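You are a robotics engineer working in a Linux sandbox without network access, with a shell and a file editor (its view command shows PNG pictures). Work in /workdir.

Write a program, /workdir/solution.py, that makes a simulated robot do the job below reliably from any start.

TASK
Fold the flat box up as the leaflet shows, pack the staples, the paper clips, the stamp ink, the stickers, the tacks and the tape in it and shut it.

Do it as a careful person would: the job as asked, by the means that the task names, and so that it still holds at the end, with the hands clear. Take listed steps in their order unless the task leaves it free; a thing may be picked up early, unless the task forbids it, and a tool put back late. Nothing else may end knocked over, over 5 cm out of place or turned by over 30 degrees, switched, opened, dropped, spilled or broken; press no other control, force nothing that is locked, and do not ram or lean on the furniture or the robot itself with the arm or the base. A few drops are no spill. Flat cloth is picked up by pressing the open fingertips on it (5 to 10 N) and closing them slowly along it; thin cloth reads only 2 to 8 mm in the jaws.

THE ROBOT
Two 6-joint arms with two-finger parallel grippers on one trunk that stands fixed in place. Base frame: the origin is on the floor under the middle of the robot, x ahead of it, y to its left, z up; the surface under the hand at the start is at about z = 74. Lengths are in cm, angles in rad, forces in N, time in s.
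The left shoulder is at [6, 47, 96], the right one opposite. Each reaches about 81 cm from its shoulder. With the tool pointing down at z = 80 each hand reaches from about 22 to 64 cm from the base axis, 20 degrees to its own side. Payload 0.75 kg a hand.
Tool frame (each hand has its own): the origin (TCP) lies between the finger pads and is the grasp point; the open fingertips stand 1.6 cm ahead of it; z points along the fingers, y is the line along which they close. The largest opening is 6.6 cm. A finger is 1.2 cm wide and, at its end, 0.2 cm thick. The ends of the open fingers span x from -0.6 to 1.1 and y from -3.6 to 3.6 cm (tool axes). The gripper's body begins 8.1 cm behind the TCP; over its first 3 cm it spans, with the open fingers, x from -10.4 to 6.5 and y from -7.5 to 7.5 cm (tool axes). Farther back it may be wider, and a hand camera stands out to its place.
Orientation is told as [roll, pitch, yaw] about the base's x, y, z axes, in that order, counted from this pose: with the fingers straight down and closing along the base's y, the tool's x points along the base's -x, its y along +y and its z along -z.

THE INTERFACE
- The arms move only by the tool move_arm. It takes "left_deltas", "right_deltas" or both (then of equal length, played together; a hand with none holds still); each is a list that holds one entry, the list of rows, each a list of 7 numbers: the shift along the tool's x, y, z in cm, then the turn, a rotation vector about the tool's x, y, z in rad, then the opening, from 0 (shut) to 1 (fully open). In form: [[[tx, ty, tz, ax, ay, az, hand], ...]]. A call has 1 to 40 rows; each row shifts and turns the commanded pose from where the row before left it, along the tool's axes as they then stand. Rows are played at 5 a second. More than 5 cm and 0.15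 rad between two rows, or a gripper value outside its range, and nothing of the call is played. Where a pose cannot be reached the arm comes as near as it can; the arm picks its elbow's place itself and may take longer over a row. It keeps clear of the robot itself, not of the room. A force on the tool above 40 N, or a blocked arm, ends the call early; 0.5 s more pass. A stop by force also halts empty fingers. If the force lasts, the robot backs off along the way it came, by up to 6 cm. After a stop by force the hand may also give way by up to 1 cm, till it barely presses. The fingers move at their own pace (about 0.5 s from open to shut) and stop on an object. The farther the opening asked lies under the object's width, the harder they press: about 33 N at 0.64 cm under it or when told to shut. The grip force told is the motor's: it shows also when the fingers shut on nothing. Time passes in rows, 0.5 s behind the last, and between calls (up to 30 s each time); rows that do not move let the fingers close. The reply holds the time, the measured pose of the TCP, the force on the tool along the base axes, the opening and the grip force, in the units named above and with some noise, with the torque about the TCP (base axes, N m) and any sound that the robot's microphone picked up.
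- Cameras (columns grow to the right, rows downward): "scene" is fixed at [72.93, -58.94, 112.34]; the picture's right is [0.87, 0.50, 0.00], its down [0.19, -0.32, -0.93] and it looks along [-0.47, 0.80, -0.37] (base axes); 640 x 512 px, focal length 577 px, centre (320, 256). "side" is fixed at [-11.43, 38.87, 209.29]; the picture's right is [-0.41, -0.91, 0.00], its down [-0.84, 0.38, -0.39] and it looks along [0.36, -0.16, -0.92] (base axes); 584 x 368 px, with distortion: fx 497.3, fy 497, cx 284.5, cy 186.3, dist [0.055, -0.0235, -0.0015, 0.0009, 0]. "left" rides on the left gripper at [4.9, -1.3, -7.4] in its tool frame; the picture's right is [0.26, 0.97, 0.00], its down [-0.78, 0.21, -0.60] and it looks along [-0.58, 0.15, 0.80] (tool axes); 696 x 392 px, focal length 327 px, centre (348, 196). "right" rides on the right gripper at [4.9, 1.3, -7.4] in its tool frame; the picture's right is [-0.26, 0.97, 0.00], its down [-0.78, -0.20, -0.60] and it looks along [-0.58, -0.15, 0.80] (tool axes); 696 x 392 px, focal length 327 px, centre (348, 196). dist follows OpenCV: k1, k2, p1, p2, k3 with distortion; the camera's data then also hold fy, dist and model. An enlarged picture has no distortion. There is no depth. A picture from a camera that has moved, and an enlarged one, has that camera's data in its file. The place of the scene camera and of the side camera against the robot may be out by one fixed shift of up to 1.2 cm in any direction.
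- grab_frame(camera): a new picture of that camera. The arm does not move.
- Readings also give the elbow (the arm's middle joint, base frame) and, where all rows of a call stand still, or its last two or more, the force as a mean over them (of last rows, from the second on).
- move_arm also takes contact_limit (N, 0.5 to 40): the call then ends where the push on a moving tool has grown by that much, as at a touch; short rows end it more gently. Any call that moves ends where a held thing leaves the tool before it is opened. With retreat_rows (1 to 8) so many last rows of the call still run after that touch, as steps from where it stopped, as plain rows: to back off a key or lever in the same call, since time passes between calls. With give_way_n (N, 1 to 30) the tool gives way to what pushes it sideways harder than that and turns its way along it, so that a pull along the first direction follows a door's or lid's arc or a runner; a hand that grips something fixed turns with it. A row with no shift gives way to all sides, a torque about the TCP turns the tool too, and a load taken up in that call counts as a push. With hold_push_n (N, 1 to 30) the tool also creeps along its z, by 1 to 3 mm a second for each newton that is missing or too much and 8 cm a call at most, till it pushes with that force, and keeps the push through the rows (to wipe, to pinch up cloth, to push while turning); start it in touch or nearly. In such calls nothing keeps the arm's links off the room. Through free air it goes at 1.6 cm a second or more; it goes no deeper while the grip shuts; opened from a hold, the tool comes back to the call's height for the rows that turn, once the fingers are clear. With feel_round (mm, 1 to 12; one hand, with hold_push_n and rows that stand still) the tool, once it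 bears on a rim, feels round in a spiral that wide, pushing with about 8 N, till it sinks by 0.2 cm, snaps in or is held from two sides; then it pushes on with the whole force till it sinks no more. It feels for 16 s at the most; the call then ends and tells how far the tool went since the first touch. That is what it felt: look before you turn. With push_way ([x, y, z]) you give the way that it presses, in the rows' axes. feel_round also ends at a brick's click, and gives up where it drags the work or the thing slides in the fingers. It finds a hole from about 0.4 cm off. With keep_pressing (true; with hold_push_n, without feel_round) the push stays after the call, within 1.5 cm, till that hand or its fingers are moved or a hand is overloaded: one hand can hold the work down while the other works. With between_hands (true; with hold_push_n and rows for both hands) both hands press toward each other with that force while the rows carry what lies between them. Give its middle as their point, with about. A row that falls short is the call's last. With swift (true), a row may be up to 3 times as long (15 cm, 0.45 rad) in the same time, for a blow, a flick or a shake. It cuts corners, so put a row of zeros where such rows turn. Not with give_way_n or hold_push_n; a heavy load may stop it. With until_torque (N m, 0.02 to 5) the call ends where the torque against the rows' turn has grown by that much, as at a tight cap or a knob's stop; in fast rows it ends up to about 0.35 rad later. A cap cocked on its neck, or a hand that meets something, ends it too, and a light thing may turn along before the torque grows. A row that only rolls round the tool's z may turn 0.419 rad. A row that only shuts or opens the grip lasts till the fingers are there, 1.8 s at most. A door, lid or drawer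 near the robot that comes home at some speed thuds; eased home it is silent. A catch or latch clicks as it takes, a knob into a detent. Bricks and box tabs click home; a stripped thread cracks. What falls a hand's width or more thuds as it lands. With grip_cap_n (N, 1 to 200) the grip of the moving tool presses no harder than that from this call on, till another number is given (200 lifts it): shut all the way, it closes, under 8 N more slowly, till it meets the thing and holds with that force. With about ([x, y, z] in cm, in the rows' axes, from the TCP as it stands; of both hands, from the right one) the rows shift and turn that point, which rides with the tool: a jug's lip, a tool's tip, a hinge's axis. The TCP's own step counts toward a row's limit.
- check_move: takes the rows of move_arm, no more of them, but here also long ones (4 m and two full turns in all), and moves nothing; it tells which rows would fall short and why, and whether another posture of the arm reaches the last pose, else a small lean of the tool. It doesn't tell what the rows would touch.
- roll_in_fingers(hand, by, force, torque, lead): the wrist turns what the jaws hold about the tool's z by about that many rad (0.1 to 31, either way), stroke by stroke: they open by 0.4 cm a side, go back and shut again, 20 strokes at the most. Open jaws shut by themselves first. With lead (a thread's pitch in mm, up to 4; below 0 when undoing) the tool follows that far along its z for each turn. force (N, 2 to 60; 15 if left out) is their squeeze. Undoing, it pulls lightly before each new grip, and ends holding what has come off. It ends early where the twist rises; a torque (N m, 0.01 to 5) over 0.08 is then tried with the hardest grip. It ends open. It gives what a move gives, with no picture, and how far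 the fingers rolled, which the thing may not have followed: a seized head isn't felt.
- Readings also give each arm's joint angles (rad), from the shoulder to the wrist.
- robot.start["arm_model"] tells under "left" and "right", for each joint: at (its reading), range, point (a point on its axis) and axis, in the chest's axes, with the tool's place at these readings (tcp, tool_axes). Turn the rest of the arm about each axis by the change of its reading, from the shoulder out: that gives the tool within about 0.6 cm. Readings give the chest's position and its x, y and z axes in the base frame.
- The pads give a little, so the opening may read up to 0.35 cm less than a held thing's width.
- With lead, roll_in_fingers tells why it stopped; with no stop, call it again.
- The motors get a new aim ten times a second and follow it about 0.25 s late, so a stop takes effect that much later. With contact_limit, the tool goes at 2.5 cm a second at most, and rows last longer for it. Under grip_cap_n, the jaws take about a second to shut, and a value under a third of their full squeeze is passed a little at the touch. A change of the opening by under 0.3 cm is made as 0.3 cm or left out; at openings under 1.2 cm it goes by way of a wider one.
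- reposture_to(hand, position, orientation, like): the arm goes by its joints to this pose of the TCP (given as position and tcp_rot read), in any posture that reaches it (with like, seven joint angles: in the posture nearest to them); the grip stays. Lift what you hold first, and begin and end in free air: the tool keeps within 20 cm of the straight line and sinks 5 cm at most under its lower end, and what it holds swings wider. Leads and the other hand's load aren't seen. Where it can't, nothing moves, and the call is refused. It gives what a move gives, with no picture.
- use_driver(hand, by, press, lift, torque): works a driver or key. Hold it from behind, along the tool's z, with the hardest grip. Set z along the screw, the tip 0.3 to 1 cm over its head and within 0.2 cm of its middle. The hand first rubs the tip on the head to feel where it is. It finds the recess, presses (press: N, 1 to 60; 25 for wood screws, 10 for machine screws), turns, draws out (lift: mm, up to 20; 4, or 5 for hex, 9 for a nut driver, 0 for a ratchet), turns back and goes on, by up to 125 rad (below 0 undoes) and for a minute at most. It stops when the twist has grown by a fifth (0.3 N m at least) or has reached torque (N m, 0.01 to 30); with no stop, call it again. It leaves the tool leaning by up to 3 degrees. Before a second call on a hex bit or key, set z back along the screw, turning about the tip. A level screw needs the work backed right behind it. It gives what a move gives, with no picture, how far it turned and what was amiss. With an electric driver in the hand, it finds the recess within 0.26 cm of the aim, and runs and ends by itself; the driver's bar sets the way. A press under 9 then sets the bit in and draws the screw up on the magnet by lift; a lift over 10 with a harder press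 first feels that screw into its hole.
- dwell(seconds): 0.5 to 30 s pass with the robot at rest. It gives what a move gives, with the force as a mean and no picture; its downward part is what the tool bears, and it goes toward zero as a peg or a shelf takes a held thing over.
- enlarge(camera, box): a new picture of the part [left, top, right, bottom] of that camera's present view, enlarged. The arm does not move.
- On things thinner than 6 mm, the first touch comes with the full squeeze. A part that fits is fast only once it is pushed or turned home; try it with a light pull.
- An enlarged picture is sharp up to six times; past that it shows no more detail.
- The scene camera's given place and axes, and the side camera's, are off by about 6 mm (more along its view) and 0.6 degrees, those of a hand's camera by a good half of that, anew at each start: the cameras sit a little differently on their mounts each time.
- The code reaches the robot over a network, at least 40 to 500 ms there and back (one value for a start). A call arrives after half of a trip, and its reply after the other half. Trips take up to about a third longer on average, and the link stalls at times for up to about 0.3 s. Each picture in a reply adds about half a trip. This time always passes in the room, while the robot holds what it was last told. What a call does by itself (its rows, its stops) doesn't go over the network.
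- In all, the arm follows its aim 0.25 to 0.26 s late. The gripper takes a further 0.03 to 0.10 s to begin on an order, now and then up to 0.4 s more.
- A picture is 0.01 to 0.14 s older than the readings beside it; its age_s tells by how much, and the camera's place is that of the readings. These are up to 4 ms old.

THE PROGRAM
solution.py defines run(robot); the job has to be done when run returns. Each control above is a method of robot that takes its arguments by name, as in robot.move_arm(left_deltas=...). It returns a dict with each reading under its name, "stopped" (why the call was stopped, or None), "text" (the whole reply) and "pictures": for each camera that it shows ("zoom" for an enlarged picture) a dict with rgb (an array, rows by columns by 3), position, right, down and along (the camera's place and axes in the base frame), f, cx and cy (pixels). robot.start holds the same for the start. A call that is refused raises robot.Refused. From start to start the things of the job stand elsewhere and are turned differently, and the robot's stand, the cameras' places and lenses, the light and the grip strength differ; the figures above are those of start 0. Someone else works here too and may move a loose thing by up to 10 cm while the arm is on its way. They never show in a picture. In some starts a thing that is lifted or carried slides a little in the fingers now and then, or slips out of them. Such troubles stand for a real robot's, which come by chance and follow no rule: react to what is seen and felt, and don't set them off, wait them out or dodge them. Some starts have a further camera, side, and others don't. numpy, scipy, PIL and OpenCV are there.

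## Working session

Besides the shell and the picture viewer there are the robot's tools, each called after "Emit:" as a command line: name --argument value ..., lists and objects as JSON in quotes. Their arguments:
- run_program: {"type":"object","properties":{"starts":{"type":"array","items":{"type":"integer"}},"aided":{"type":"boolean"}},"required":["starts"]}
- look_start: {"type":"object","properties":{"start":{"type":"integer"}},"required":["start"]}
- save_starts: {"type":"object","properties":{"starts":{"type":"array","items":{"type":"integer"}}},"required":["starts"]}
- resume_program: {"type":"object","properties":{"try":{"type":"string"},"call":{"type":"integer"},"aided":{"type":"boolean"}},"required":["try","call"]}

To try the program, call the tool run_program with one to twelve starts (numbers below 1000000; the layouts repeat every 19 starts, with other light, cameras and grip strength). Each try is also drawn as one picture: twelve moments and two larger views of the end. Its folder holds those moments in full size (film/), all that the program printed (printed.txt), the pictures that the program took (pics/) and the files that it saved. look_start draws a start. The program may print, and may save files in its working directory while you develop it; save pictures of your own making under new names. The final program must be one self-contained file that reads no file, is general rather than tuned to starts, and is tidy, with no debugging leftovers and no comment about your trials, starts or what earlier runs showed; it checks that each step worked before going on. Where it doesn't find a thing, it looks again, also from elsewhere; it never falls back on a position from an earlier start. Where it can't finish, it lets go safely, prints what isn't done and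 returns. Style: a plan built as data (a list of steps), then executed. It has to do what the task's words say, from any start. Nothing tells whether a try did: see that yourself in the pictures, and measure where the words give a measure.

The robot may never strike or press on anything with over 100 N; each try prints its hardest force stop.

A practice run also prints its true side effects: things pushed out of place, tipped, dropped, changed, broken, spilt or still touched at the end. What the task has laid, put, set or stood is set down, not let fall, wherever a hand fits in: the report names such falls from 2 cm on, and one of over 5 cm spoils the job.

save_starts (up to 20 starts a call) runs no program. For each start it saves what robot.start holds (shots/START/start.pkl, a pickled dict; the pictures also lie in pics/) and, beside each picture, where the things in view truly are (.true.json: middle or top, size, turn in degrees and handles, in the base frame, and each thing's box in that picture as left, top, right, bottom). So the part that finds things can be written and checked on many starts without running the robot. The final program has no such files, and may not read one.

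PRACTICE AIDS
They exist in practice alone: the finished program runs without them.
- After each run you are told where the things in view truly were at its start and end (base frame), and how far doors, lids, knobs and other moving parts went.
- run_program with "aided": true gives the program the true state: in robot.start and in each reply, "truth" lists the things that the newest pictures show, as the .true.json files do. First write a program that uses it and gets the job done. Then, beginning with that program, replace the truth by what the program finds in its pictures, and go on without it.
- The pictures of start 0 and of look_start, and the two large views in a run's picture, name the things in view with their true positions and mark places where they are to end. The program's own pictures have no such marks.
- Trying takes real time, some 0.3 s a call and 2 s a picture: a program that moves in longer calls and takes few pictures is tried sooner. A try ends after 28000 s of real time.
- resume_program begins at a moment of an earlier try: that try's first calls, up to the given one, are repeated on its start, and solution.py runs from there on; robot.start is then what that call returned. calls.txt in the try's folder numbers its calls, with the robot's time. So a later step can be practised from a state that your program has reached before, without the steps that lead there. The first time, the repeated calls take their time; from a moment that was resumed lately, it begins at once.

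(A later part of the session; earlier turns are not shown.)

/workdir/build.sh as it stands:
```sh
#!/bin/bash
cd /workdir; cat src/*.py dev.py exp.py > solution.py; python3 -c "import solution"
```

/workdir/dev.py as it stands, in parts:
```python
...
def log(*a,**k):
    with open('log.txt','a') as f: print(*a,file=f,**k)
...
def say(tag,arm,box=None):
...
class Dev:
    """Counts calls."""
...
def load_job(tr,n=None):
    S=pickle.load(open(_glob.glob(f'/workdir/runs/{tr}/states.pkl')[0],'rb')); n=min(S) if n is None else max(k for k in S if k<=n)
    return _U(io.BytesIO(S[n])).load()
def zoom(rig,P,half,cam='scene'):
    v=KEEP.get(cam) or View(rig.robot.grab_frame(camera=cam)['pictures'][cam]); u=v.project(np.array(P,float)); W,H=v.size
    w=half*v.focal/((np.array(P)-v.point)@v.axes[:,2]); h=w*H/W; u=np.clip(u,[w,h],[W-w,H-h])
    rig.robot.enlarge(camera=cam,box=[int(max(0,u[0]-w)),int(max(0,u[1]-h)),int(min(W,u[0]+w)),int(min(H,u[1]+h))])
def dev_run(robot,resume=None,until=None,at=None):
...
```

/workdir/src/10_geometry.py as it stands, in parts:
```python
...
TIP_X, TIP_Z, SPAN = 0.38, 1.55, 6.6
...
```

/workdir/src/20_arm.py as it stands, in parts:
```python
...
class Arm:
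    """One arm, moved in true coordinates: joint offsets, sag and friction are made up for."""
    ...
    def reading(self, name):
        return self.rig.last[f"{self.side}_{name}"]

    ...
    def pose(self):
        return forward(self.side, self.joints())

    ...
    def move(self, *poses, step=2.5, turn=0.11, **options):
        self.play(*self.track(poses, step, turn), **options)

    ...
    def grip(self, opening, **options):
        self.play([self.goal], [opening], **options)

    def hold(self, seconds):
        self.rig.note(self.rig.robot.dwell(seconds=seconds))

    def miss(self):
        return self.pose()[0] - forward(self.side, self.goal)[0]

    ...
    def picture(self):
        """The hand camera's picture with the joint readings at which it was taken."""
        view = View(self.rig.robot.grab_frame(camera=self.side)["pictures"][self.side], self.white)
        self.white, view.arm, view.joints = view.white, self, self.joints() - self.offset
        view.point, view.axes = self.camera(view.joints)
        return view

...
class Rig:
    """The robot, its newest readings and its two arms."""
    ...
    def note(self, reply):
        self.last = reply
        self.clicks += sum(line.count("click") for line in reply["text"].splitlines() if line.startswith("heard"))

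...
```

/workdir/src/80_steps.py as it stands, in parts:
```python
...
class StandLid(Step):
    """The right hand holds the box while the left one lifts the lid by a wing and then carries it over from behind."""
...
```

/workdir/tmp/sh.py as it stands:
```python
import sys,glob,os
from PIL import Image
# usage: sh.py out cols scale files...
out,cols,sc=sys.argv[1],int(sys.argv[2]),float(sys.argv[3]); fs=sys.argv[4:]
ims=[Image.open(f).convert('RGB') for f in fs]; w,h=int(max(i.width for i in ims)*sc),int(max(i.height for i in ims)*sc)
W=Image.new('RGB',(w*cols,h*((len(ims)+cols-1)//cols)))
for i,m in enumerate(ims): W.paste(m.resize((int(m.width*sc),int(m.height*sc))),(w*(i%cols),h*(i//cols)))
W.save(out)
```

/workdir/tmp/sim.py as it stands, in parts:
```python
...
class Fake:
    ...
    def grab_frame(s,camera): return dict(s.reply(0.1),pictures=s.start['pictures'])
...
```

```bash
cd /workdir && cat src/60_folding.py
```

```text
# ---------------------------------------------------------------- folding flaps

PIN_FORCE = 20


def rest_after(angle):
    """Where a crease springs back to after it has been bent so far."""
    return 0.59 * angle


class Flap:
    """A flap that rises from a panel lying on the table, and one place along its crease to work at."""

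    def __init__(self, box, crease, out, width, sense=1):
        self.box, self.width, self.sense = box, width, sense
        self.hinge, self.out = np.array([*crease, 0.0]), np.array([*out, 0.0])
        self.in_line = unit((box.at(self.hinge) - SHOULDER["left"]) * [1, 1, 0]) @ box.axes @ self.out > cos(22)

    def edge(self, angle, short=0.0):
        """How far out and how high the flap's underside is at its free edge."""
        along, off = self.width - short, CARD / 2
        return np.array([along * cos(angle) + off * sin(angle), off + along * sin(angle) - off * cos(angle)])

    def hand(self, place, lean, across=0.0, opening=None):
        """The pose with the fingers' end at (out, height), leaning over the parent panel; across > 0 means the inner finger."""
        axes = self.box.axes @ rot(np.cross(self.out, Z), lean) @ frame(-Z, -self.sense * self.out)
        point = self.box.at(self.hinge + place[0] * self.out + place[1] * Z)
        way = unit((by_tip(point, axes, self.sense * across)[0] - SHOULDER["left"]) * [1, 1, 0])
        if self.in_line:
            aside = -np.degrees(np.arctan(np.cross(way, Z) @ axes[:, 2] / (np.cross(way, Z) @ axes[:, 0])))
            axes, point = axes @ rot(Y, aside), point + Z * 0.5 * abs(sin(aside))
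        pose = by_tip(point, axes, self.sense * across)
        return pose if opening is None else (*pose, opening)

    def finger(self, arm, which):
        """How far out and how high the inner (1) or the outer (-1) finger's end is."""
        point, axes = arm.pose()
        end = point + axes @ [TIP_X, which * self.sense * arm.reading("opening") / 2, TIP_Z] - self.box.at(self.hinge)
        return np.array([end @ self.box.axes @ self.out, end[2]])

    def key_poses(self, angle):
        """The poses that a stroke passes through, as far as room and reach go."""
        start = self.edge(angle)[0] + 0.5 - SPAN / 2 if angle else self.width - 2.8
        return [self.hand((start, 7), 0), self.hand((start, CARD / 2), -2), self.hand((-2.4, CARD), 49, 1.0, 2.0)]

    def straddle(self, arm, angle, doubt):
        """Comes down astride the flap and pins its parent; a raised flap is first drawn in by its edge. Tells where the pin is."""
        reach, height = self.edge(angle)
        wide = SPAN if angle else min(SPAN, reach + 1.3)
        beside = reach - 0.1 * height if angle else reach + (wide - reach) * 0.4
        if angle:
            arm.move(*[self.hand((reach + doubt + 0.3, z), -2, -SPAN / 2, SPAN) for z in (height + 1, 1.0)], grip_cap_n=200)
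            self.hinge -= self.out * doubt
        pin = np.array([beside - wide, CARD])
        arm.move(self.hand(pin + [0, 0.8], -2, wide / 2, wide), step=1.5 if angle else 2.5, grip_cap_n=200)
        arm.settle()
        for force in (7, PIN_FORCE, PIN_FORCE):
            arm.push = (-Z * force, self.sense * wide / 4)
            arm.move(self.hand(pin, -2.3, wide / 2), step=0.3)
            self.hinge += Z * (self.finger(arm, 1)[1] - CARD)
            if force == PIN_FORCE < arm.reading("contact_force")[2] + 5:
                break
        log(tell(f'dz {self.hinge[2]:.1f}', arm, self), end=' ')
        return pin

    def bear(self, arm, poses, across, force=PIN_FORCE + 3, slant=0.0, most=24, **options):
        """Moves through poses on the pinning finger, and eases its push as it leans: pressed hard, it would stick in the card."""
        felt = 0
        for part in [poses[first:first + 5] for first in range(0, len(poses), 5)] + [None]:
            if not part and felt < 27:
                break
            arm.push = (-force * (Z + slant * self.box.axes @ self.out), self.sense * across)
            arm.move(*part or poses[-1:], turn=0.147, **options)
            felt = arm.reading("contact_force")[2]
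            force = max(force + 0.7 * (np.clip(felt, 8, most) - felt), 12)
            log(f"{felt:.0f}",end=' ')


def lever(arm, flap, angle, doubt, lean=49):
    """One finger holds the parent panel down while the other levers the flap up by its edge; tells how far, or None.
    The hand comes back upright before it lifts: a leaning finger that has pressed on the card takes it along."""
    pin = flap.straddle(arm, angle, doubt)
    reach, height = flap.edge(angle)
    least = reach - 1.2
    arm.grip(least, grip_cap_n=8 if angle else 10)
    gap, reached = arm.reading("opening"), None
    if gap > least + 0.5:
        flap.hinge += flap.out * (flap.finger(arm, -1)[0] - reach + 0.1 * height + 0.1)
        log(tell('shut', arm, flap), end=' ')
        pin[0] = flap.finger(arm, 1)[0]
        shares = np.linspace(0, 1, 15) ** 1.3
        tilting = [flap.hand(pin, share * (lean + 2.5) - 2.5, gap / 2 - 0.3 * share) for share in shares]
        flap.bear(arm, tilting, gap / 2, slant=0 if angle else 0.3, most=24 if angle else 17)
        arm.hold(2.5)
        gap, moved = arm.reading("opening"), flap.finger(arm, 1)[0] - pin[0]
        if not angle:
            flap.hinge += flap.out * moved
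        else:
            pin[0] += moved
        if gap > least + 0.3 or angle:
            reached = lean + np.degrees(np.arccos(np.clip((gap + 0.5 + pin[0] * cos(lean)) / flap.width, 0, 0.9)) if angle else np.arcsin(-pin[0] * sin(lean) / flap.width))
        log(tell(f'tilt {reached and round(reached)}', arm, flap), end=' ')
        returning = [flap.hand(pin, a, wide / 2, wide) for a, wide in np.linspace((lean, gap), (15, SPAN), 6)[1:]]
        flap.bear(arm, returning, gap / 2, 12)
        log(tell('back', arm, flap))
    arm.push = Arm.push
    arm.move(flap.hand(pin + [0.8, 2.5], 10, SPAN / 2, SPAN), turn=0.147, grip_cap_n=200)
    return reached


def fold(arm, flap, angle, doubt, to, hold=6):
    """One finger holds the parent panel down while the other folds a raised flap over and lets it come back; tells how far."""
    pin, height = flap.straddle(arm, angle, doubt), flap.edge(angle)[1]

    def between(a):
        edge, face = flap.edge(a) - pin, flap.edge(a, 1.6) - pin
        early = np.degrees(np.arctan2(edge[1], edge[0]) - np.arcsin(min(height * (1 - (a - angle) / 150) / np.linalg.norm(edge), 1)))
        lean = np.clip(np.degrees(np.arctan2(face[1], face[0])), 0, 50)
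        lean = np.clip(early, 0, lean) if a < 115 else lean
        across, up = np.array([cos(lean), sin(lean)]), np.array([-sin(lean), cos(lean)])
        points = np.array([flap.edge(a, short) - pin for short in np.linspace(0, flap.width, 40)])
        points = points[points @ up > -0.05]
        gap = min(np.max(points @ across - 0.1 * points @ up) - 0.2, SPAN)
        return flap.hand(pin, lean, gap / 2, gap), edge @ across

    arc = []
    for a in np.linspace(angle, to, int((to - angle) / 9) + 2)[1:]:
        pose, room = between(a)
        if room < 0.35:
            break
        arc.append(pose)
        reached = a
    flap.bear(arm, arc, 2.0, step=1.0)
    log(tell(f'over {reached:.0f}', arm, flap), end=' ')
    arm.hold(hold)
    log(tell('held', arm, flap), end=' ')
    flap.bear(arm, [between(a)[0] for a in np.linspace(reached, rest_after(reached) - 8, 6)[1:]], 2.0, 14, step=1.0)
    log(tell('back', arm, flap))
    arm.push = Arm.push
    arm.move(flap.hand((flap.edge(rest_after(reached))[0] - 0.8, 3), 5, 0, SPAN), flap.hand((0, 7), 0), turn=0.147)
    return reached


def ear_paths(box, s, t, sense, to=158):
    """The poses that pinch an ear of a raised side (s: left -1, right 1; t: front -1, back 1) and turn it in, and those that let it come back."""
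    hand = "left" if s < 0 else "right"
    begin, side = box.bend[f"{hand} {'front' if t < 0 else 'back'} ear"], np.clip(box.bend[f"{hand} side"], 78, 92)
    begin = max(begin, 0.45 * begin)
    turning = [on_ear(box, s, t, sense, a, 80) for a in begin + (to - begin) * np.linspace(0, 1, 29)[1:] ** 0.6]
    back = [on_ear(box, s, t, sense, a, 80) for a in np.linspace(to, 90, 7)[1:]]
    return [on_ear(box, s, t, sense, begin, side), *turning], [*back, on_ear(box, s, t, sense, 90, 92)]


def on_ear(box, s, t, sense, angle, side):
    tilt = rot(Y, s * (90 - side))
    point = [s * 10.15, 0, CARD / 2] + tilt @ [-s * 4.3 * sin(angle), t * (8.25 + 4.3 * cos(angle)), 3.55]
    return (*box.place(by_tip(point, tilt @ rot(Z, s * t * angle) @ frame(-Z, sense * X))), 0)


def pinch(arm, pose, opening):
    """Goes to a pose with the fingers open and shuts them on the card."""
    arm.move((*pose[:2], opening))
    arm.grip(0, grip_cap_n=200)
    if arm.reading("opening") < 0.1:
        arm.grip(opening)
        raise Trouble(f"the {arm.side} hand missed the card")


def hold_down(arm, pose, force):
    """Presses the open fingers on the card and leaves them there."""
    arm.move(backed(pose, 0.7))
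    arm.push = (-Z * force, 0.0)
    arm.move(pose, step=0.3)


def on_floor(box, u, v, across):
    return (*box.place(by_tip((u, v, CARD), frame(-Z, across))), SPAN)


# ---------------------------------------------------------------- the double front wall

# How far outside and inside the front wall the fingers are, and how high, as they wipe the inner wall down to it.
WIPE = ((1.6, 3.0, 8.0), (1.6, 3.0, 4.9), (0.3, 3.0, 4.6), (0.3, 3.0, 3.4), (0.3, 2.9, 2.1), (0.3, 2.8, 0.8))
SEATS = ((6, 12), (0, 14), (-5.6, 14), (0, 18))  # Where along the wall it is rocked, and by how much.
WALL_LEAN = 40


def front_wall(box, u, sense):
    wall = Flap(box, (u, -8.65), (0, -1), 5.4, sense)
    wall.in_line = False
    return wall


def polar(radius, angle):
    return radius * np.array([cos(angle), sin(angle)])


def lift_path(box, u, sense):
    """The poses in which a leaning hand gets under the inner wall and swings the whole front wall up by it."""
    wall, angle = front_wall(box, u, sense), box.bend["front wall"]
    edge = polar(6.0, angle) + polar(5.15, angle + box.bend["wall top"] + box.bend["inner wall"])
    radius, begin = np.linalg.norm(edge) - 1.0, np.degrees(np.arctan2(edge[1], edge[0]))
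    low = max(edge[1] - 1.4, 0.7)
    places = [(edge[0] + 1.5, low + 1.5), (edge[0] + 1.2, low), (edge[0] - 0.6, low)]
    places += [polar(radius, begin + turn) for turn in np.linspace(6, 92 - angle, 7)]
    places += [polar(radius, begin + turn) for turn in (65 - angle, 45 - angle)]
    return [wall.hand(place, -WALL_LEAN, 0, 0) for place in (*places, places[-1] + [3, 2])]


def crease_paths(box, sense):
    """The poses in which a hand pinches the inner wall down to the crease atop the front wall, bends that, and lets it come back."""
    wall, angle = front_wall(box, 0, sense), box.bend["front wall"]
    way = angle + box.bend["wall top"] + box.bend["inner wall"]
    parts = [(angle, way)], np.linspace((angle, way), (36, 138), 7)[1:], [(40, 120), (42, 104)]
    return [[wall.hand(polar(5.4, a) - polar(0.4, b) + [0, CARD / 2], b - 90, 0, 0) for a, b in part] for part in parts]


def roll_path(box, u=-7.5, gap=3.5):
    """The poses in which the upper finger lays the inner wall over while the lower one follows and pushes the front wall upright."""
    wall, angle = front_wall(box, u, -1), np.clip(box.bend["front wall"], 30, 75)
    bend = np.clip(box.bend["wall top"] + box.bend["inner wall"], 55, 110)
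    upright = (89, max(bend + 3, 88), 2.1)
    states = [*np.linspace((angle, bend, 1.6), upright, 5), *np.linspace(upright, (93, 116, 2.1), 4)[1:]]
    places = [polar(5.5, a) + polar(0.6, a + 0.72 * b) + polar(r, a + b) + polar(0.3, a + b - 90) for a, b, r in states]
    return [wall.hand(place, -WALL_LEAN, gap / 2, gap) for place in (places[0] + polar(2.5, angle + bend - 90), *places)]


def wipe_path(box, u=7.5):
    return [astride_front(box, u, -8.65 + (inner - outer) / 2, z, inner + outer) for outer, inner, z in WIPE]


def astride_front(box, u, v, z, gap, lean=0):
    return (*box.place(by_tip((u, v, z), rot(X, -lean) @ frame(-Z, Y))), gap)


def seat_tabs(arm, box, u, lean):
    """Pinches the double wall at its foot and rocks it, so that the inner finger drags the tabs down into their slots."""
    upright = astride_front(box, u, -8.35, 0.8, 0)
    arm.move(upright[:2], step=1.5)
    arm.settle()
    pinch(arm, upright, arm.opening)
    say('low',arm,box) #dev
    arm.move(astride_front(box, u, -8.35, 0.8, 0, lean), turn=0.05)
    arm.hold(2)
    say('lean',arm,box) #dev
    arm.move(upright, turn=0.08)


# ---------------------------------------------------------------- the lid

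def on_lid(wall, bend, along, depth=0.0):
    """Where a spot is (y, z) that lies so far along the lid from its crease and so far off its middle plane, inwards."""
    way = wall + bend
    return np.array([8.65 + 5.4 * cos(wall) + along * cos(way) - depth * sin(way),
                     CARD / 2 + 5.4 * sin(wall) + along * sin(way) + depth * cos(way)])


def behind_lid(box, wall, bend, lean, sense, u=2.0, short=2.5):
    """The pose of a shut hand that carries the lid from behind: by its edge at first, then on its face."""
    way = max(90 - lean, wall + bend)
    place = on_lid(wall, bend, 16.5, -CARD / 2) - short * np.array([cos(way), sin(way)]) + 0.6 * np.array([cos(lean), -sin(lean)]) * sin(way)
    return (*box.place(by_tip((u, place[0], max(place[1], 0.8)), rot(X, -lean) @ frame(-Z, sense * X))), 0)


def on_wing(box, s, lift, sense):
    """The pose that pinches a wing's far end while the lid is lifted so far."""
    tilt, hinge = rot(X, lift), np.array([0, 8.65, CARD / 2])
    inward = rot(Y, -s * 7)
    point = hinge + tilt @ ([s * 9.7, 25.0 - 8.65, 0] + inward @ [0, 0, 2.4])
    return (*box.place(by_tip(point, tilt @ inward @ rot(X, -20) @ frame(-Z, sense * X))), 0)


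def on_side(box, s, v, lean, sense):
    """The pose that pinches a raised side."""
    return (*box.place(by_tip((s * 10.2, v, 3.7), rot(X, lean) @ frame(-Z, sense * X))), 0)


def from_front(box, place, sense):
    """The pose of a shut hand that leans out of the lid's way, its end at (y, z)."""
    return (*box.place(by_tip((0, *place), rot(X, 48) @ frame(-Z, sense * Y))), 0)


def on_flap(lid, bend):
    """A spot (y, z) on the outside of the lid's flap."""
    way = 90 + lid + bend
    return on_lid(90, lid, 16.4) + 3.0 * np.array([cos(way), sin(way)]) + 0.3 * np.array([sin(way), -cos(way)])


def astride_lid(box, wall, bend, sense):
    """The pose of an open hand with one finger on the lid and the other behind the back wall."""
    lean, place = np.interp(wall + bend, (65, 140), (50, 35)), on_lid(wall, bend, 5.75, -CARD / 2)
    place[0] = max(place[0], 3.4)
    return (*box.place(by_tip((0, *place), rot(X, -lean) @ frame(-Z, sense * Y), -sense * SPAN / 2)), SPAN)
```

```bash
cd /workdir && for d in runs/121_* runs/119_* runs/116_*; do echo "$(basename $d): $(grep -A2 'stand back wall/0' $d/log.txt | grep lifted | cut -c1-120) || $(grep 'stand back wall/1' $d/log.txt | head -1| cut -c1-100)"; done; cat tmp/at.py; python3 tmp/at.py 121_start56 268 6
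```

```text
121_start15:    lifted 20.4,16.4 F=0,-1 o=3.5  RW=96 IW=99 LBE=89 FLAP=67 ... || #999 stand back wall/1 39.1,14.2,7 err=0.1,0.3,0.2 BW=38(42) LID=20(15) LBE=79(89)  @999 
121_start16:    lifted 20.6,16.2 F=1,-2 o=3.5  RW=95 FLAP=68 LBE=88 ... || #946 stand back wall/1 37.0,18.0,9 BW=37(41) LID=20(14) RBE=78(87)  @946 
121_start17:    lifted 20.8,16.2 F=-0,-1 o=3.5  RW=97 IW=99 FLAP=63 ... || #1053 stand back wall/1 36.8,20.9,8 BW=39(41) LID=19(14)  @1053 ..
121_start20:    lifted 20.3,16.3 F=1,-0 o=3.5  LS=90 RW=95 FLAP=52 ... || #924 stand back wall/1 37.3,18.3,3 BW=39(42) LID=19(15)  @924 
121_start30:    lifted 20.5,16.3 F=-0,-1 o=3.5  RW=97 IW=99 FLAP=62 ... || #991 stand back wall/1 36.7,19.3,1 err=0.3,0.1,0.1 BW=36(42) LID=21(14)  @991 
121_start40:    lifted 20.6,16.0 F=0,-1 o=3.5 db=-0.7,0.4,0 RW=97 FLAP=62 LBE=88 .. || #1005 stand back wall/1 39.9,13.5,2 err=0.5,-0.1,-0.3 BW=40(42) LID=19(16)  @1005 
121_start41:    lifted 20.6,16.2 F=-1,-2 o=3.5  RW=98 FLAP=68 ... || #1030 stand back wall/1 38.2,18.1,2 BW=38(41) LID=19(15)  @1030 
121_start45:    lifted 20.0,16.3 F=1,-1 o=3.5 db=-0.0,-0.8,3 RW=92 IW=99 FLAP=60 ... || #1107 stand back wall/1 36.1,16.6,11 BW=7(4) LID=26(28) RBE=75(86) 
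121_start51:    lifted 20.5,16.1 F=0,-2 o=3.5  RW=95 FLAP=63 ...[0.96 0.17] || #1052 stand back wall/1 37.5,18.6,4 BW=37(41) LID=21(15)  @1052 ..
121_start56:  || 
119_start1:  || 
119_start10:    lifted 20.5,15.9 F=-1,-0 o=3.5 db=0.1,0.4,0 RW=94 FLAP=58 .. || #937 stand back wall/1 36.0,16.6,6 err=0.3,-0.2,0.3 BW=38(42) LID=19(15)  @937 
119_start12:    lifted 20.4,16.3 F=-0,-2 o=3.5 db=-0.3,0.6,0 RW=96 FLAP=60 ...[0.96 0.19] || #1026 stand back wall/1 36.8,18.9,6 err=0.2,-0.3,0.6 BW=38(42) LID=20(16)  @1026 ..
119_start21:    lifted 20.3,16.3 F=-0,-2 o=3.5 db=-0.6,0.3,1 RW=96 FLAP=65 ...[0.97 0.18] || #977 stand back wall/1 37.2,14.9,2 err=0.4,0.1,-0.5 BW=0(5) LID=32(27) 
119_start22:    lifted 20.5,16.2 F=1,-1 o=3.5  RW=98 FLAP=64 ... || #1037 stand back wall/1 38.2,17.7,2 BW=36(42) LID=21(15)  @1037 
119_start26:  || 
119_start32:  || #974 stand back wall/1 42.2,18.7,-3 err=0.1,-0.3,-0.3 BW=2(0) LID=0(-0) 
119_start37:  || 
119_start4:    lifted 20.5,16.2 F=-0,-2 o=3.5  RW=96 IW=98 FLAP=63 ... || #1028 stand back wall/1 37.8,15.8,8 BW=35(42) LID=23(14)  @1028 ..
119_start5:    lifted 20.8,16.5 F=1,-1 o=3.5  RW=94 FLAP=65 ... || #1096 stand back wall/1 38.5,15.1,5 err=0.3,-0.1,-0.1 BW=39(41) LID=17(14)  @1096 
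119_start6:    lifted 20.4,16.6 F=0,-1 o=3.5  RW=97 FLAP=66 ... || #1009 stand back wall/1 36.5,16.6,10 BW=39(41) LID=18(14)  @1009 
119_start8:    lifted 20.7,16.3 F=1,-1 o=3.5 db=-0.0,0.6,0 RW=98 IW=96 WT=83 FLAP=62 ... || #890 stand back wall/1 41.4,14.2,5 err=0.4,-0.2,-0.0 BW=36(41) LID=21(14)  @890 
116_start0:    lifted 20.7,16.0 F=0,-2 o=3.5  RW=94 FLAP=66 ... || #1019 stand back wall/1 36.3,16.2,3 BW=37(42) LID=21(14)  @1019 
116_start13:  || 
116_start14:    lifted 20.4,16.2 F=0,-1 o=3.5  RW=97 FLAP=65 ... || #999 stand back wall/1 35.3,22.8,11 BW=38(41) LID=19(15)  @999 
116_start18:  || 
116_start2:  || 
116_start3:  || 
116_start7:  || 
116_start9:    lifted 20.4,15.9 F=-0,-2 o=3.5  RW=98 FLAP=58 ... || #989 stand back wall/1 36.6,20.6,9 BW=39(42) LID=18(16)  @989 ..
import sys,glob,os,re
# usage: at.py run call n -> picture files of the first n grab_frame calls from this call on
d='/workdir/runs/'+sys.argv[1]; c=int(sys.argv[2]); n=int(sys.argv[3])
calls=[l.split() for l in open(d+'/calls.txt') if l[:1].isdigit()]
g=[int(l[0]) for l in calls if 'grab_frame' in l[-1] or 'enlarge' in l[-1]]
fs=sorted([f for f in glob.glob(d+'/pics/*.png') if int(os.path.basename(f).split('_')[0])>0],key=lambda f:int(os.path.basename(f).split('_')[0]))
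assert len(fs)==len(g),(len(fs),len(g))
print(' '.join([f for f,k in zip(fs,g) if k>=c][:n]))
/workdir/runs/121_start56/pics/310_left.png /workdir/runs/121_start56/pics/312_left.png /workdir/runs/121_start56/pics/329_left.png /workdir/runs/121_start56/pics/331_left.png /workdir/runs/121_start56/pics/334_left.png /workdir/runs/121_start56/pics/336_left.png
```

```bash
cd /workdir && python3 tmp/sh.py tmp/a.png 2 1.0 $(python3 tmp/at.py 121_start56 266 4) && ls runs/121_start56/film | head -20
```

```text
00_0s.png
01_23s.png
02_67s.png
03_92s.png
04_115s.png
05_161s.png
06_202s.png
07_286s.png
08_363s.png
09_456s.png
10_633s.png
11_682s.png
```

View /workdir/tmp/a.png

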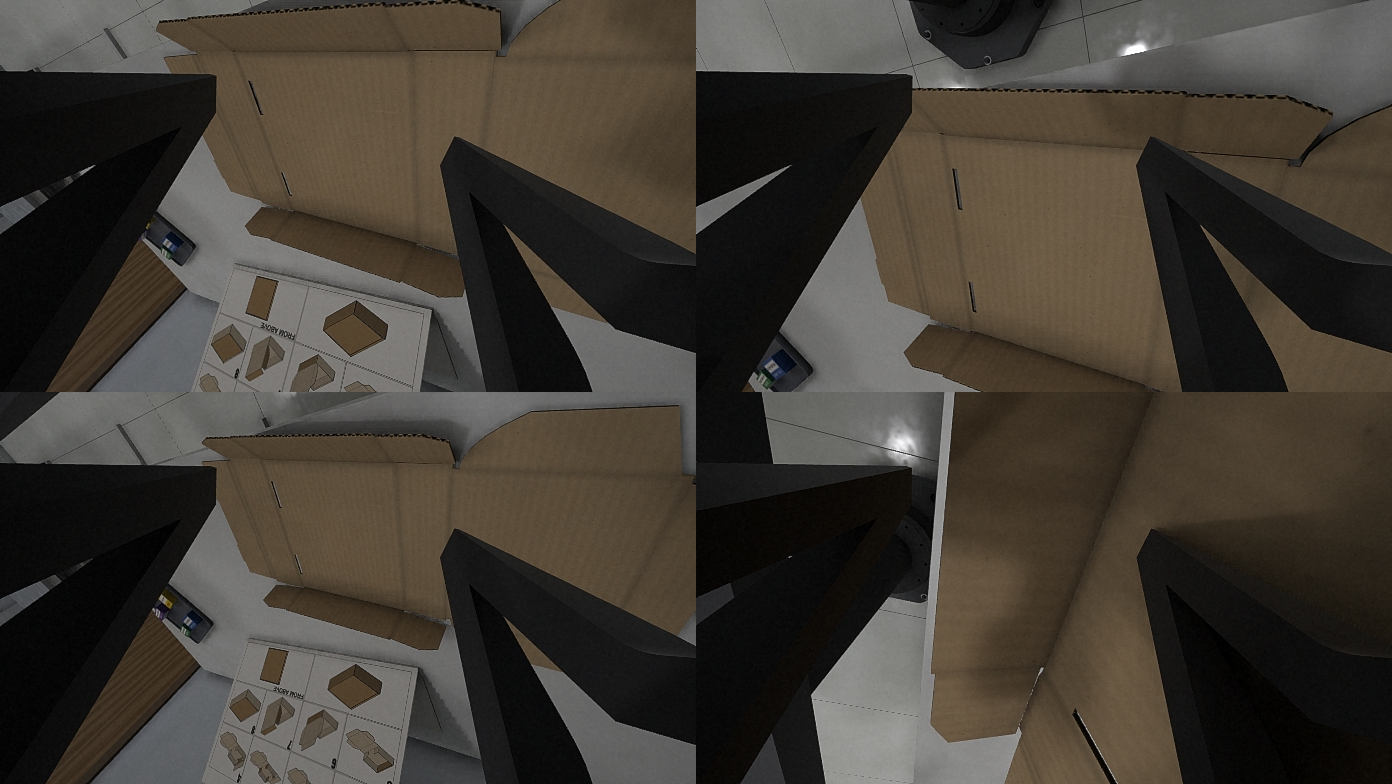

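View /workdir/runs/121_start56/film.png

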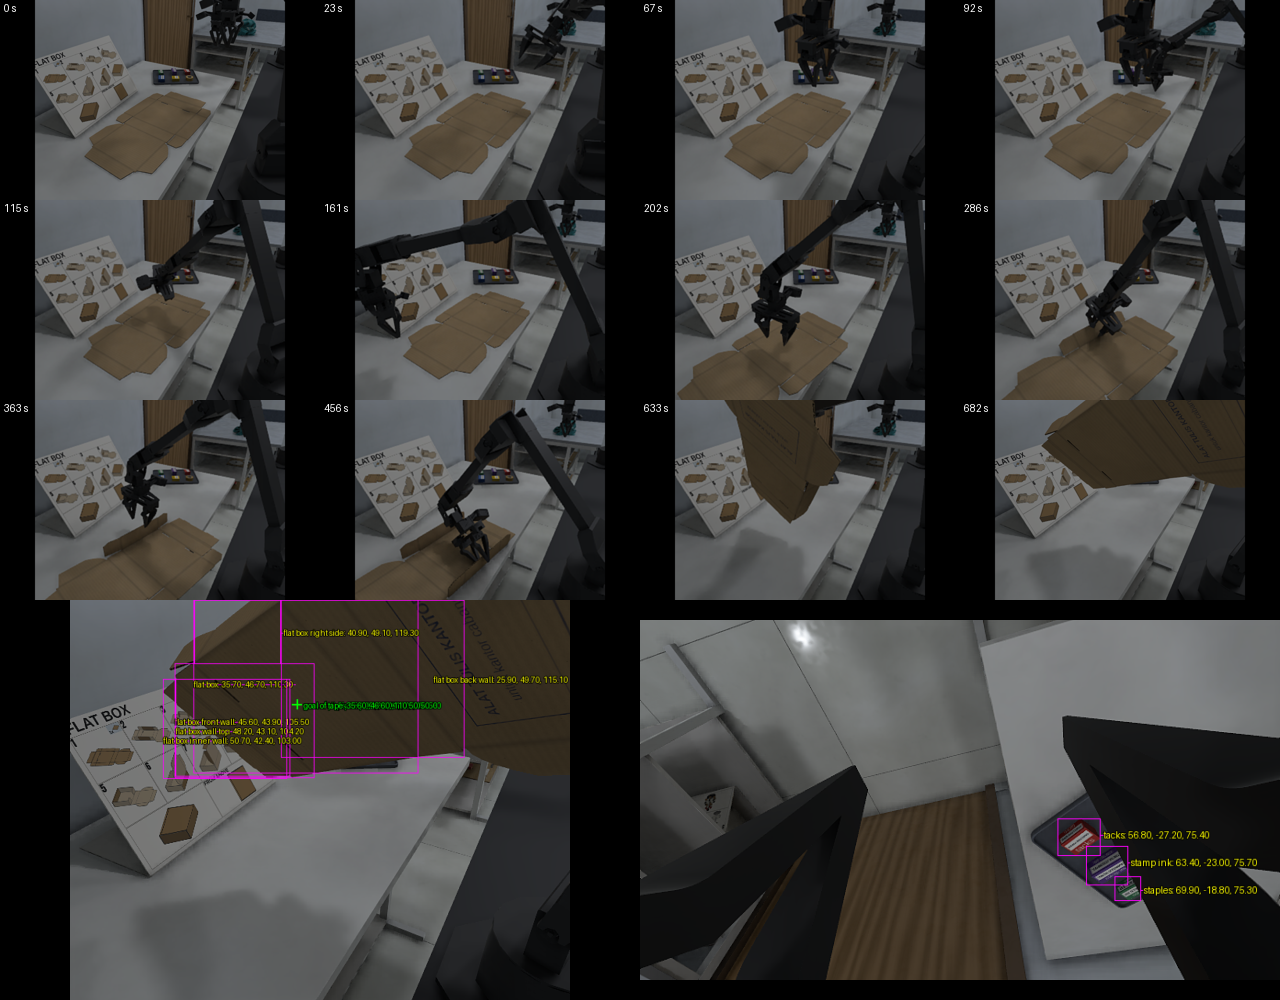

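```bash
cd /workdir && sed -n 1,32p runs/121_start56/log.txt | cut -c1-420; grep -n "" runs/121_start56/calls.txt | sed -n 270,296p | cut -c1-200; ls runs/121_start56
```

```text
 @0 
#0 find flat box/0 misfits [0.31 0.36 0.4  0.44 0.32 0.31 0.45 0.35 0.57 0.49 0.76 0.47] [115, 112, 85, 89, 195, 205, 147, 204, 144, 110, 120, 189]

#34 find flat box/1 47.5,19.0,-5 gauge [ 0.36  0.71 -0.05] 0.8  @34 
#34 find leaflet and/0 47.5,19.0,-5 tray 0.68 62.0 -18.0 123

#44 find leaflet and/1 47.5,19.0,-5 leaflet [68.7 27.5] yaw 2.6 lean 30 true [69.  27.6] -88.0 true [ 61.9 -18.4] 122.0  @44 
#44 feel how high/0 47.5,19.0,-5 touch before [ 0.22  0.03 -0.    0.1   0.07  0.03]
after [ 0.13 -0.07 -0.05  0.06  0.03 -0.01] moved [-0.03 -0.01  0.07 -0.01] mount [-0.68  0.45  0.42] [ 0.2  -0.1   0.18] misfit 0.42 0.44

#94 feel how high/1 47.4,19.0,-5 gauge [-0.17  0.59  0.02] 0.7  @94 
#94 feel how far/0 47.4,19.0,-5 
#109 feel how far/1 47.4,19.0,-5  @109 .
#112 right side/0 47.9,19.1,-5 err=0.5,0.1,0.1 RS=0(0) 
  slide [47.89 19.06 -4.97] -> [42.89 40.06 -2.97] margin -inf -> 3.7
..
#124 right side/0 43.1,37.4,-13 err=0.5,0.2,-0.2 RS=0(0) | dz 0.4 o=6.6 F=8 a=0 h=-0.2 ..
#139 right side/1 42.6,37.5,-13 err=0.5,0.1,-0.1 RS=0(-0) | dz 0.1 o=6.5 F=19 a=0 h=-0.3 | shut o=6.2 F=18 a=0 h=-0.5 16 19 23 | tilt 57 o=5.0 F=24 a=51 h=-1.5 13 | back o=6.5 F=13 a=24 h=-1.7
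..
#157 right side/2 41.4,37.8,-14 err=0.6,0.2,-0.0 RS=24(24) | dz 0.1 o=6.6 F=14 a=24 h=-0.7 | shut o=6.3 F=12 a=24 h=-0.4 12 9 18 | tilt 95 o=4.3 F=18 a=75 h=-2.0 13 | back o=6.6 F=13 a=40 h=-2.1
..
#178 right side/3 39.1,38.7,-15 err=0.5,0.1,0.1 RS=37(40) | dz 0.1 o=6.6 F=14 a=40 h=-0.5 13 21 21 | over 154 o=1.3 F=21 a=140 h=-0.7 | held o=1.2 F=21 a=144 h=-0.7 6 | back o=5.1 F=6 a=84 h=-0.8
..
#198 right side/4 38.3,39.1,-16 err=0.6,0.0,-0.2 RS=81(84) | dz 0.1 o=6.6 F=18 a=84 h=-0.7 23 19 | over 159 o=3.0 F=19 a=144 h=-0.7 | held o=3.0 F=15 a=147 h=-0.7 19 | back o=6.3 F=19 a=90 h=-0.7
.
#214 right side/5 37.7,39.3,-16 err=0.4,0.1,0.0 RS=85(88)  @214 .
#216 left side/0 37.8,39.3,-16 err=0.5,0.1,-0.0 LS=0(0) 
  slide [ 37.78  39.35 -16.3 ] -> [ 43.78  42.35 -10.3 ] margin -1.9 -> 3.5
..
#229 left side/0 44.1,42.3,-10 err=0.5,0.1,0.1 LS=0(0) | dz 0.0 o=6.5 F=29 a=0 h=0.5 | shut o=5.5 F=20 a=0 h=0.5 23 25 24 | tilt 51 o=4.9 F=22 a=52 h=0.2 7 | back o=6.6 F=7 a=25 h=0.2
..
#248 left side/1 43.9,42.2,-11 err=0.5,0.1,0.1 LS=23(25) | dz -0.0 o=6.6 F=29 a=25 h=0.3 | shut o=5.6 F=23 a=25 h=0.7 20 23 27 26 | tilt 80 o=4.2 F=25 a=83 h=0.7 6 | back o=6.6 F=6 a=45 h=0.7
270:270 469.1 s move_arm
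271:271 469.4 s grab_frame
272:272 473.2 s move_arm
273:273 474.8 s move_arm
274:274 475.8 s move_arm
275:275 476.8 s move_arm
276:276 478.1 s move_arm
277:277 479.1 s move_arm
278:278 480.9 s move_arm
279:279 482.7 s move_arm
280:280 484.1 s move_arm
281:281 486.1 s move_arm
282:282 492.8 s dwell
283:283 495.6 s move_arm
284:284 497.4 s move_arm
285:285 498.6 s move_arm
286:286 500.4 s move_arm
287:287 500.7 s grab_frame
288:288 503.6 s move_arm
289:289 503.9 s grab_frame
290:290 508.9 s move_arm
291:291 509.3 s grab_frame
292:292 513.0 s move_arm
293:293 513.4 s grab_frame
294:294 517.2 s move_arm
295:295 517.5 s grab_frame
296:296 521.2 s move_arm
calls.txt
film
film.png
log.txt
pics
printed.txt
solution.py
states.pkl
```

```bash
cd /workdir && grep -h "| over" runs/121_*/log.txt runs/119_*/log.txt | sed 's/.*#\([0-9]*\) \([a-z ]*\)\/[0-9].*| dz/\2 dz/' | cut -c1-170 | awk '{print}' | grep -v "wing\|flap" | head -70
```

```text
right side dz 0.0 o=6.5 F=19 a=52 h=0.0 13 26 29 23 | over 154 o=1.8 F=23 a=149 h=0.1 | held o=1.5 F=18 a=154 h=0.1 15 | back o=5.2 F=15 a=90 h=0.1
left side dz 0.1 o=6.6 F=16 a=44 h=-0.0 23 23 27 26 | over 154 o=1.3 F=26 a=143 h=0.1 | held o=1.3 F=23 a=144 h=0.1 8 | back o=5.2 F=8 a=85 h=-0.4
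left side dz 0.0 o=6.6 F=16 a=85 h=-0.1 25 23 | over 159 o=3.1 F=23 a=148 h=0.0 | held o=3.0 F=16 a=154 h=0.0 8 | back o=6.3 F=8 a=91 h=0.1
right side dz 0.2 o=6.5 F=11 a=53 h=-0.2 10 23 27 26 | over 154 o=1.6 F=26 a=149 h=-0.8 | held o=1.5 F=21 a=152 h=-0.7 15 | back o=5.2 F=15 a=89 h=-0.7
left side dz 0.0 o=6.6 F=16 a=53 h=0.3 28 26 26 | over 154 o=1.6 F=26 a=149 h=0.5 | held o=1.3 F=25 a=156 h=0.5 11 | back o=5.3 F=11 a=90 h=0.2
right side dz 0.1 o=6.5 F=14 a=56 h=-0.0 12 27 22 | over 154 o=1.8 F=22 a=149 h=-0.3 | held o=1.6 F=22 a=153 h=-0.3 17 | back o=5.4 F=17 a=90 h=-0.3
left side dz 0.2 o=6.6 F=8 a=51 h=0.3 23 24 27 | over 154 o=1.6 F=27 a=143 h=0.3 | held o=1.4 F=26 a=147 h=0.3 11 | back o=5.2 F=11 a=86 h=0.2
left side dz 0.2 o=6.6 F=10 a=86 h=-0.0 22 22 | over 159 o=3.2 F=22 a=147 h=-0.0 | held o=3.1 F=17 a=152 h=-0.0 10 | back o=6.3 F=10 a=90 h=-0.0
right side dz 0.1 o=6.5 F=20 a=60 h=0.1 12 26 25 | over 154 o=1.8 F=25 a=152 h=-0.1 | held o=1.6 F=26 a=156 h=-0.1 17 | back o=5.3 F=17 a=90 h=-0.1
left side dz 0.0 o=6.6 F=22 a=48 h=0.1 26 24 28 24 | over 154 o=1.3 F=24 a=145 h=0.3 | held o=1.3 F=23 a=146 h=0.2 8 | back o=5.2 F=8 a=86 h=-0.4
right side dz 0.2 o=6.6 F=6 a=40 h=-0.5 12 22 21 | over 154 o=1.2 F=21 a=142 h=-0.9 | held o=1.2 F=22 a=142 h=-0.9 13 | back o=5.2 F=13 a=84 h=-0.9
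right side dz 0.1 o=6.5 F=15 a=84 h=-0.1 22 19 | over 159 o=3.0 F=19 a=144 h=-0.5 | held o=3.0 F=13 a=147 h=-0.5 16 | back o=6.3 F=16 a=91 h=-0.5
left side dz 0.1 o=6.6 F=12 a=44 h=0.1 25 21 27 | over 154 o=1.4 F=27 a=145 h=0.3 | held o=1.3 F=24 a=146 h=0.3 9 | back o=5.2 F=9 a=86 h=-0.3
left side dz 0.1 o=6.6 F=12 a=86 h=0.4 26 26 | over 159 o=2.5 F=26 a=148 h=0.6 | held o=2.8 F=13 a=156 h=0.6 11 | back o=5.9 F=11 a=97 h=0.6
right side dz 0.1 o=6.6 F=13 a=52 h=-0.4 12 <<#173 stopped in row 5 (left hand): the held thing left the tool>> {left read-aim [ 1.88 -0.86  2.26] F [0.2, 0.4, 1.8]} {rig
left side dz 0.1 o=6.6 F=6 a=45 h=0.6 25 25 28 26 | over 154 o=1.3 F=26 a=147 h=0.9 | held o=1.3 F=24 a=147 h=0.8 8 | back o=5.3 F=8 a=87 h=-0.0
right side dz -0.0 o=6.6 F=21 a=38 h=-0.4 12 20 23 | over 145 o=1.5 F=23 a=144 h=-0.6 | held o=1.4 F=24 a=146 h=-0.6 9 | back o=5.3 F=9 a=86 h=-0.7
right side dz 0.0 o=6.4 F=15 a=86 h=-0.5 21 21 | over 159 o=3.2 F=21 a=147 h=-0.8 | held o=3.1 F=16 a=150 h=-0.8 16 | back o=6.2 F=16 a=90 h=-0.9
left side dz 0.1 o=6.5 F=7 a=46 h=0.3 23 22 27 | over 154 o=1.5 F=27 a=144 h=0.4 | held o=1.4 F=26 a=147 h=0.4 6 | back o=5.2 F=6 a=86 h=0.1
right side dz 0.1 o=6.5 F=20 a=53 h=0.0 15 22 21 | over 154 o=1.2 F=21 a=142 h=0.0 | held o=1.2 F=20 a=146 h=0.0 7 | back o=5.2 F=7 a=86 h=-0.2
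left side dz 0.1 o=6.6 F=15 a=55 h=-0.1 35 29 27 26 | over 154 o=1.6 F=26 a=150 h=0.1 | held o=1.2 F=27 a=157 h=0.1 19 | back o=5.2 F=19 a=91 h=0.1
right side dz 0.1 o=6.5 F=14 a=40 h=-0.4 11 21 23 | over 154 o=1.4 F=23 a=148 h=-0.7 | held o=1.1 F=20 a=153 h=-0.7 8 | back o=5.2 F=8 a=89 h=-0.7
left side dz -0.1 o=6.5 F=26 a=54 h=0.6 25 27 25 | over 154 o=1.6 F=25 a=151 h=0.7 | held o=1.2 F=24 a=158 h=0.6 10 | back o=5.3 F=10 a=92 h=0.3
right side dz 0.1 o=6.6 F=14 a=40 h=-0.5 13 21 21 | over 154 o=1.3 F=21 a=140 h=-0.7 | held o=1.2 F=21 a=144 h=-0.7 6 | back o=5.1 F=6 a=84 h=-0.8
right side dz 0.1 o=6.6 F=18 a=84 h=-0.7 23 19 | over 159 o=3.0 F=19 a=144 h=-0.7 | held o=3.0 F=15 a=147 h=-0.7 19 | back o=6.3 F=19 a=90 h=-0.7
left side dz 0.1 o=6.6 F=15 a=45 h=0.3 23 23 28 0 | over 154 o=1.4 F=0 a=140 h=0.4 | held o=1.4 F=-0 a=140 h=0.5 -0 | back o=5.4 F=-0 a=88 h=1.2
right side dz 0.0 o=6.5 F=20 a=37 h=-0.1 20 26 27 | over 145 o=1.4 F=27 a=144 h=0.1 | held o=1.3 F=27 a=147 h=0.1 14 | back o=5.4 F=14 a=86 h=0.1
left side dz 0.0 o=6.6 F=11 a=54 h=-0.1 23 23 23 | over 154 o=1.6 F=23 a=143 h=-0.0 | held o=1.5 F=23 a=144 h=-0.1 3 | back o=5.3 F=3 a=85 h=-0.6
left side dz -0.1 o=6.5 F=28 a=85 h=0.1 25 24 | over 159 o=3.1 F=24 a=146 h=0.2 | held o=3.0 F=16 a=152 h=0.2 8 | back o=6.1 F=8 a=92 h=0.2
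right side dz 0.1 o=6.4 F=19 a=44 h=-0.4 13 22 22 | over 154 o=1.6 F=22 a=145 h=-0.4 | held o=1.4 F=21 a=152 h=-0.4 20 | back o=5.2 F=20 a=89 h=-0.4
left side dz 0.1 o=6.5 F=16 a=44 h=0.2 28 26 30 26 | over 154 o=1.3 F=26 a=144 h=0.3 | held o=1.3 F=25 a=145 h=0.2 10 | back o=5.2 F=10 a=86 h=-0.3
left side dz 0.1 o=6.6 F=9 a=86 h=0.2 26 25 | over 159 o=3.2 F=25 a=147 h=0.3 | held o=3.1 F=16 a=153 h=0.3 8 | back o=6.4 F=8 a=94 h=0.4
right side dz 0.1 o=6.6 F=18 a=45 h=-0.4 13 26 26 | over 154 o=1.4 F=26 a=151 h=-0.5 | held o=1.1 F=22 a=158 h=-0.5 5 | back o=5.2 F=5 a=93 h=-0.6
left side dz 0.1 o=6.6 F=8 a=47 h=0.9 28 23 25 | over 154 o=1.4 F=25 a=148 h=1.1 | held o=1.1 F=25 a=157 h=1.0 9 | back o=5.2 F=9 a=91 h=0.4
right side dz -0.0 o=6.6 F=22 a=61 h=-0.1 14 24 24 | over 154 o=1.7 F=24 a=157 h=-0.1 | held o=1.4 F=21 a=162 h=-0.1 17 | back o=5.4 F=17 a=95 h=-0.1
left side dz -0.0 o=6.6 F=28 a=43 h=0.5 26 25 30 26 | over 154 o=1.4 F=26 a=148 h=0.6 | held o=1.2 F=22 a=153 h=0.6 11 | back o=5.1 F=11 a=90 h=0.5
right side dz 0.1 o=6.6 F=14 a=54 h=0.2 13 25 26 | over 154 o=1.8 F=26 a=150 h=0.2 | held o=1.3 F=25 a=159 h=0.2 16 | back o=5.3 F=16 a=92 h=0.1
left side dz 0.1 o=6.6 F=30 a=45 h=0.3 28 23 28 21 | over 154 o=1.2 F=21 a=151 h=0.6 | held o=1.2 F=20 a=153 h=0.6 12 | back o=5.2 F=12 a=90 h=0.4
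right side dz 0.2 o=6.5 F=13 a=47 h=-0.1 13 22 20 | over 154 o=1.5 F=20 a=147 h=-0.3 | held o=1.4 F=20 a=150 h=-0.3 14 | back o=5.2 F=14 a=88 h=-0.3
left side dz 0.1 o=6.6 F=10 a=44 h=0.2 24 24 <<#217 stopped in row 3 (left hand): the held thing left the tool>> {left read-aim [-1.27 -0.54  1.61] F [-0.7, -1.0, 6.3]} {
left side dz 0.0 o=6.6 F=17 a=86 h=0.2 28 27 | over 159 o=3.2 F=27 a=148 h=0.2 | held o=3.1 F=16 a=156 h=0.2 12 | back o=6.3 F=12 a=95 h=0.2
right side dz 0.1 o=6.6 F=9 a=60 h=-0.6 10 26 27 | over 154 o=1.9 F=27 a=152 h=-0.9 | held o=1.7 F=22 a=155 h=-0.8 15 | back o=5.4 F=15 a=89 h=-0.8
left side dz 0.1 o=6.5 F=22 a=47 h=0.6 26 26 26 | over 154 o=1.4 F=26 a=146 h=0.7 | held o=1.3 F=25 a=147 h=0.7 8 | back o=5.2 F=8 a=86 h=0.0
right side dz -0.0 o=6.6 F=16 a=36 h=-0.3 26 22 20 | over 145 o=1.3 F=20 a=142 h=-0.1 | held o=1.3 F=21 a=144 h=-0.1 8 | back o=5.4 F=8 a=84 h=-0.2
right side dz 0.0 o=6.6 F=20 a=84 h=-0.3 25 21 | over 159 o=3.0 F=21 a=146 h=-0.4 | held o=3.0 F=16 a=148 h=-0.4 15 | back o=6.2 F=15 a=93 h=-0.4
left side dz 0.1 o=6.6 F=12 a=55 h=0.3 27 22 23 | over 154 o=1.6 F=23 a=146 h=0.5 | held o=1.6 F=23 a=148 h=0.4 7 | back o=5.3 F=7 a=87 h=0.1
right side dz 0.0 o=6.6 F=16 a=54 h=-0.3 13 <<#158 stopped in row 8 (left hand): the held thing left the tool>> {left read-aim [ 1.32 -1.18  2.44] F [-0.6, 0.6, 1.7]} {ri
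left side dz 0.1 o=6.6 F=21 a=53 h=0.6 25 23 24 | over 154 o=1.6 F=24 a=153 h=0.7 | held o=1.4 F=27 a=158 h=0.7 12 | back o=5.2 F=12 a=92 h=0.6
right side dz 0.1 o=6.5 F=17 a=37 h=-0.3 21 21 22 | over 145 o=1.3 F=22 a=140 h=-0.2 | held o=1.3 F=24 a=141 h=-0.2 11 | back o=5.3 F=11 a=83 h=-0.2
right side dz 0.1 o=6.5 F=18 a=83 h=-0.0 22 16 | over 159 o=2.9 F=16 a=142 h=-0.8 | held o=2.9 F=15 a=145 h=-0.9 12 | back o=6.1 F=12 a=86 h=-0.9
left side dz -0.0 o=6.6 F=24 a=53 h=0.2 29 27 26 | over 154 o=1.6 F=26 a=148 h=0.4 | held o=1.4 F=25 a=151 h=0.3 10 | back o=5.2 F=10 a=89 h=-0.2
right side dz 0.0 o=6.5 F=17 a=53 h=-0.4 13 28 25 | over 154 o=1.7 F=25 a=149 h=-0.5 | held o=1.5 F=25 a=154 h=-0.5 13 | back o=5.2 F=13 a=90 h=-0.3
left side dz 0.1 o=6.6 F=10 a=52 h=0.3 23 22 21 | over 154 o=1.6 F=21 a=146 h=0.4 | held o=1.5 F=24 a=148 h=0.4 5 | back o=5.3 F=5 a=87 h=-0.3
```

```bash
cd /workdir && cat > exp.py <<'EOF'
def pinch(arm, pose, opening):
    arm.move((*pose[:2], opening)); b=arm.rig.box
    say(f'at {arm.side} miss {arm.miss()}',arm,b)
    arm.grip(0, grip_cap_n=200); log('o',arm.reading('opening'),arm.reading('grip_force'),end=' '); arm.hold(1); log('o',arm.reading('opening'),end=' ')
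    say('pinched',arm,b)
    if arm.side=='left': arm.picture()
_move=Arm.move
def vmove(self,*poses,**k):
    if self.side=='left' and len(poses)>3:
        for i in range(0,len(poses),2):
            _move(self,*poses[i:i+2],**k); self.rig.note(dict(self.rig.last,truth=self.rig.robot.grab_frame(camera='scene')['truth'])); say('  m',self,self.rig.box); log('Fr',self.rig.right.reading('contact_force'),end=' ')
    else: _move(self,*poses,**k)
def run(robot):
    if robot.start['t']<600:
        job=load_job('121_start56',271)[0]; job.rig.robot,job.rig.last=Dev(robot,281),robot.start; a=job.left
        p,R=a.pose(); log(robot.start['text'][:900]); o=a.reading('opening')
        for w in (1,-1): log('tip',p+R@[TIP_X,w*o/2,TIP_Z])
        log(job.box.origin, job.room.table.equations)
        a.picture(); r=robot.grab_frame(camera='scene'); zoom(job.rig,p,9)
        for t in r['truth']: log(t)
        return
    RES=('121_start45',1075)
    job=load_job(*RES)[0]; Rig.box=job.box; Arm.move=vmove; StandLid.tries=1
    dev_run(robot,resume=RES,at='stand the back wall up with the lid',until=lambda s:isinstance(s,ShutLid))
EOF
./build.sh; grep -o "@[0-9]*" runs/121_start45/log.txt | tail -3
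```

```text
@1058
@1062
@1062
```

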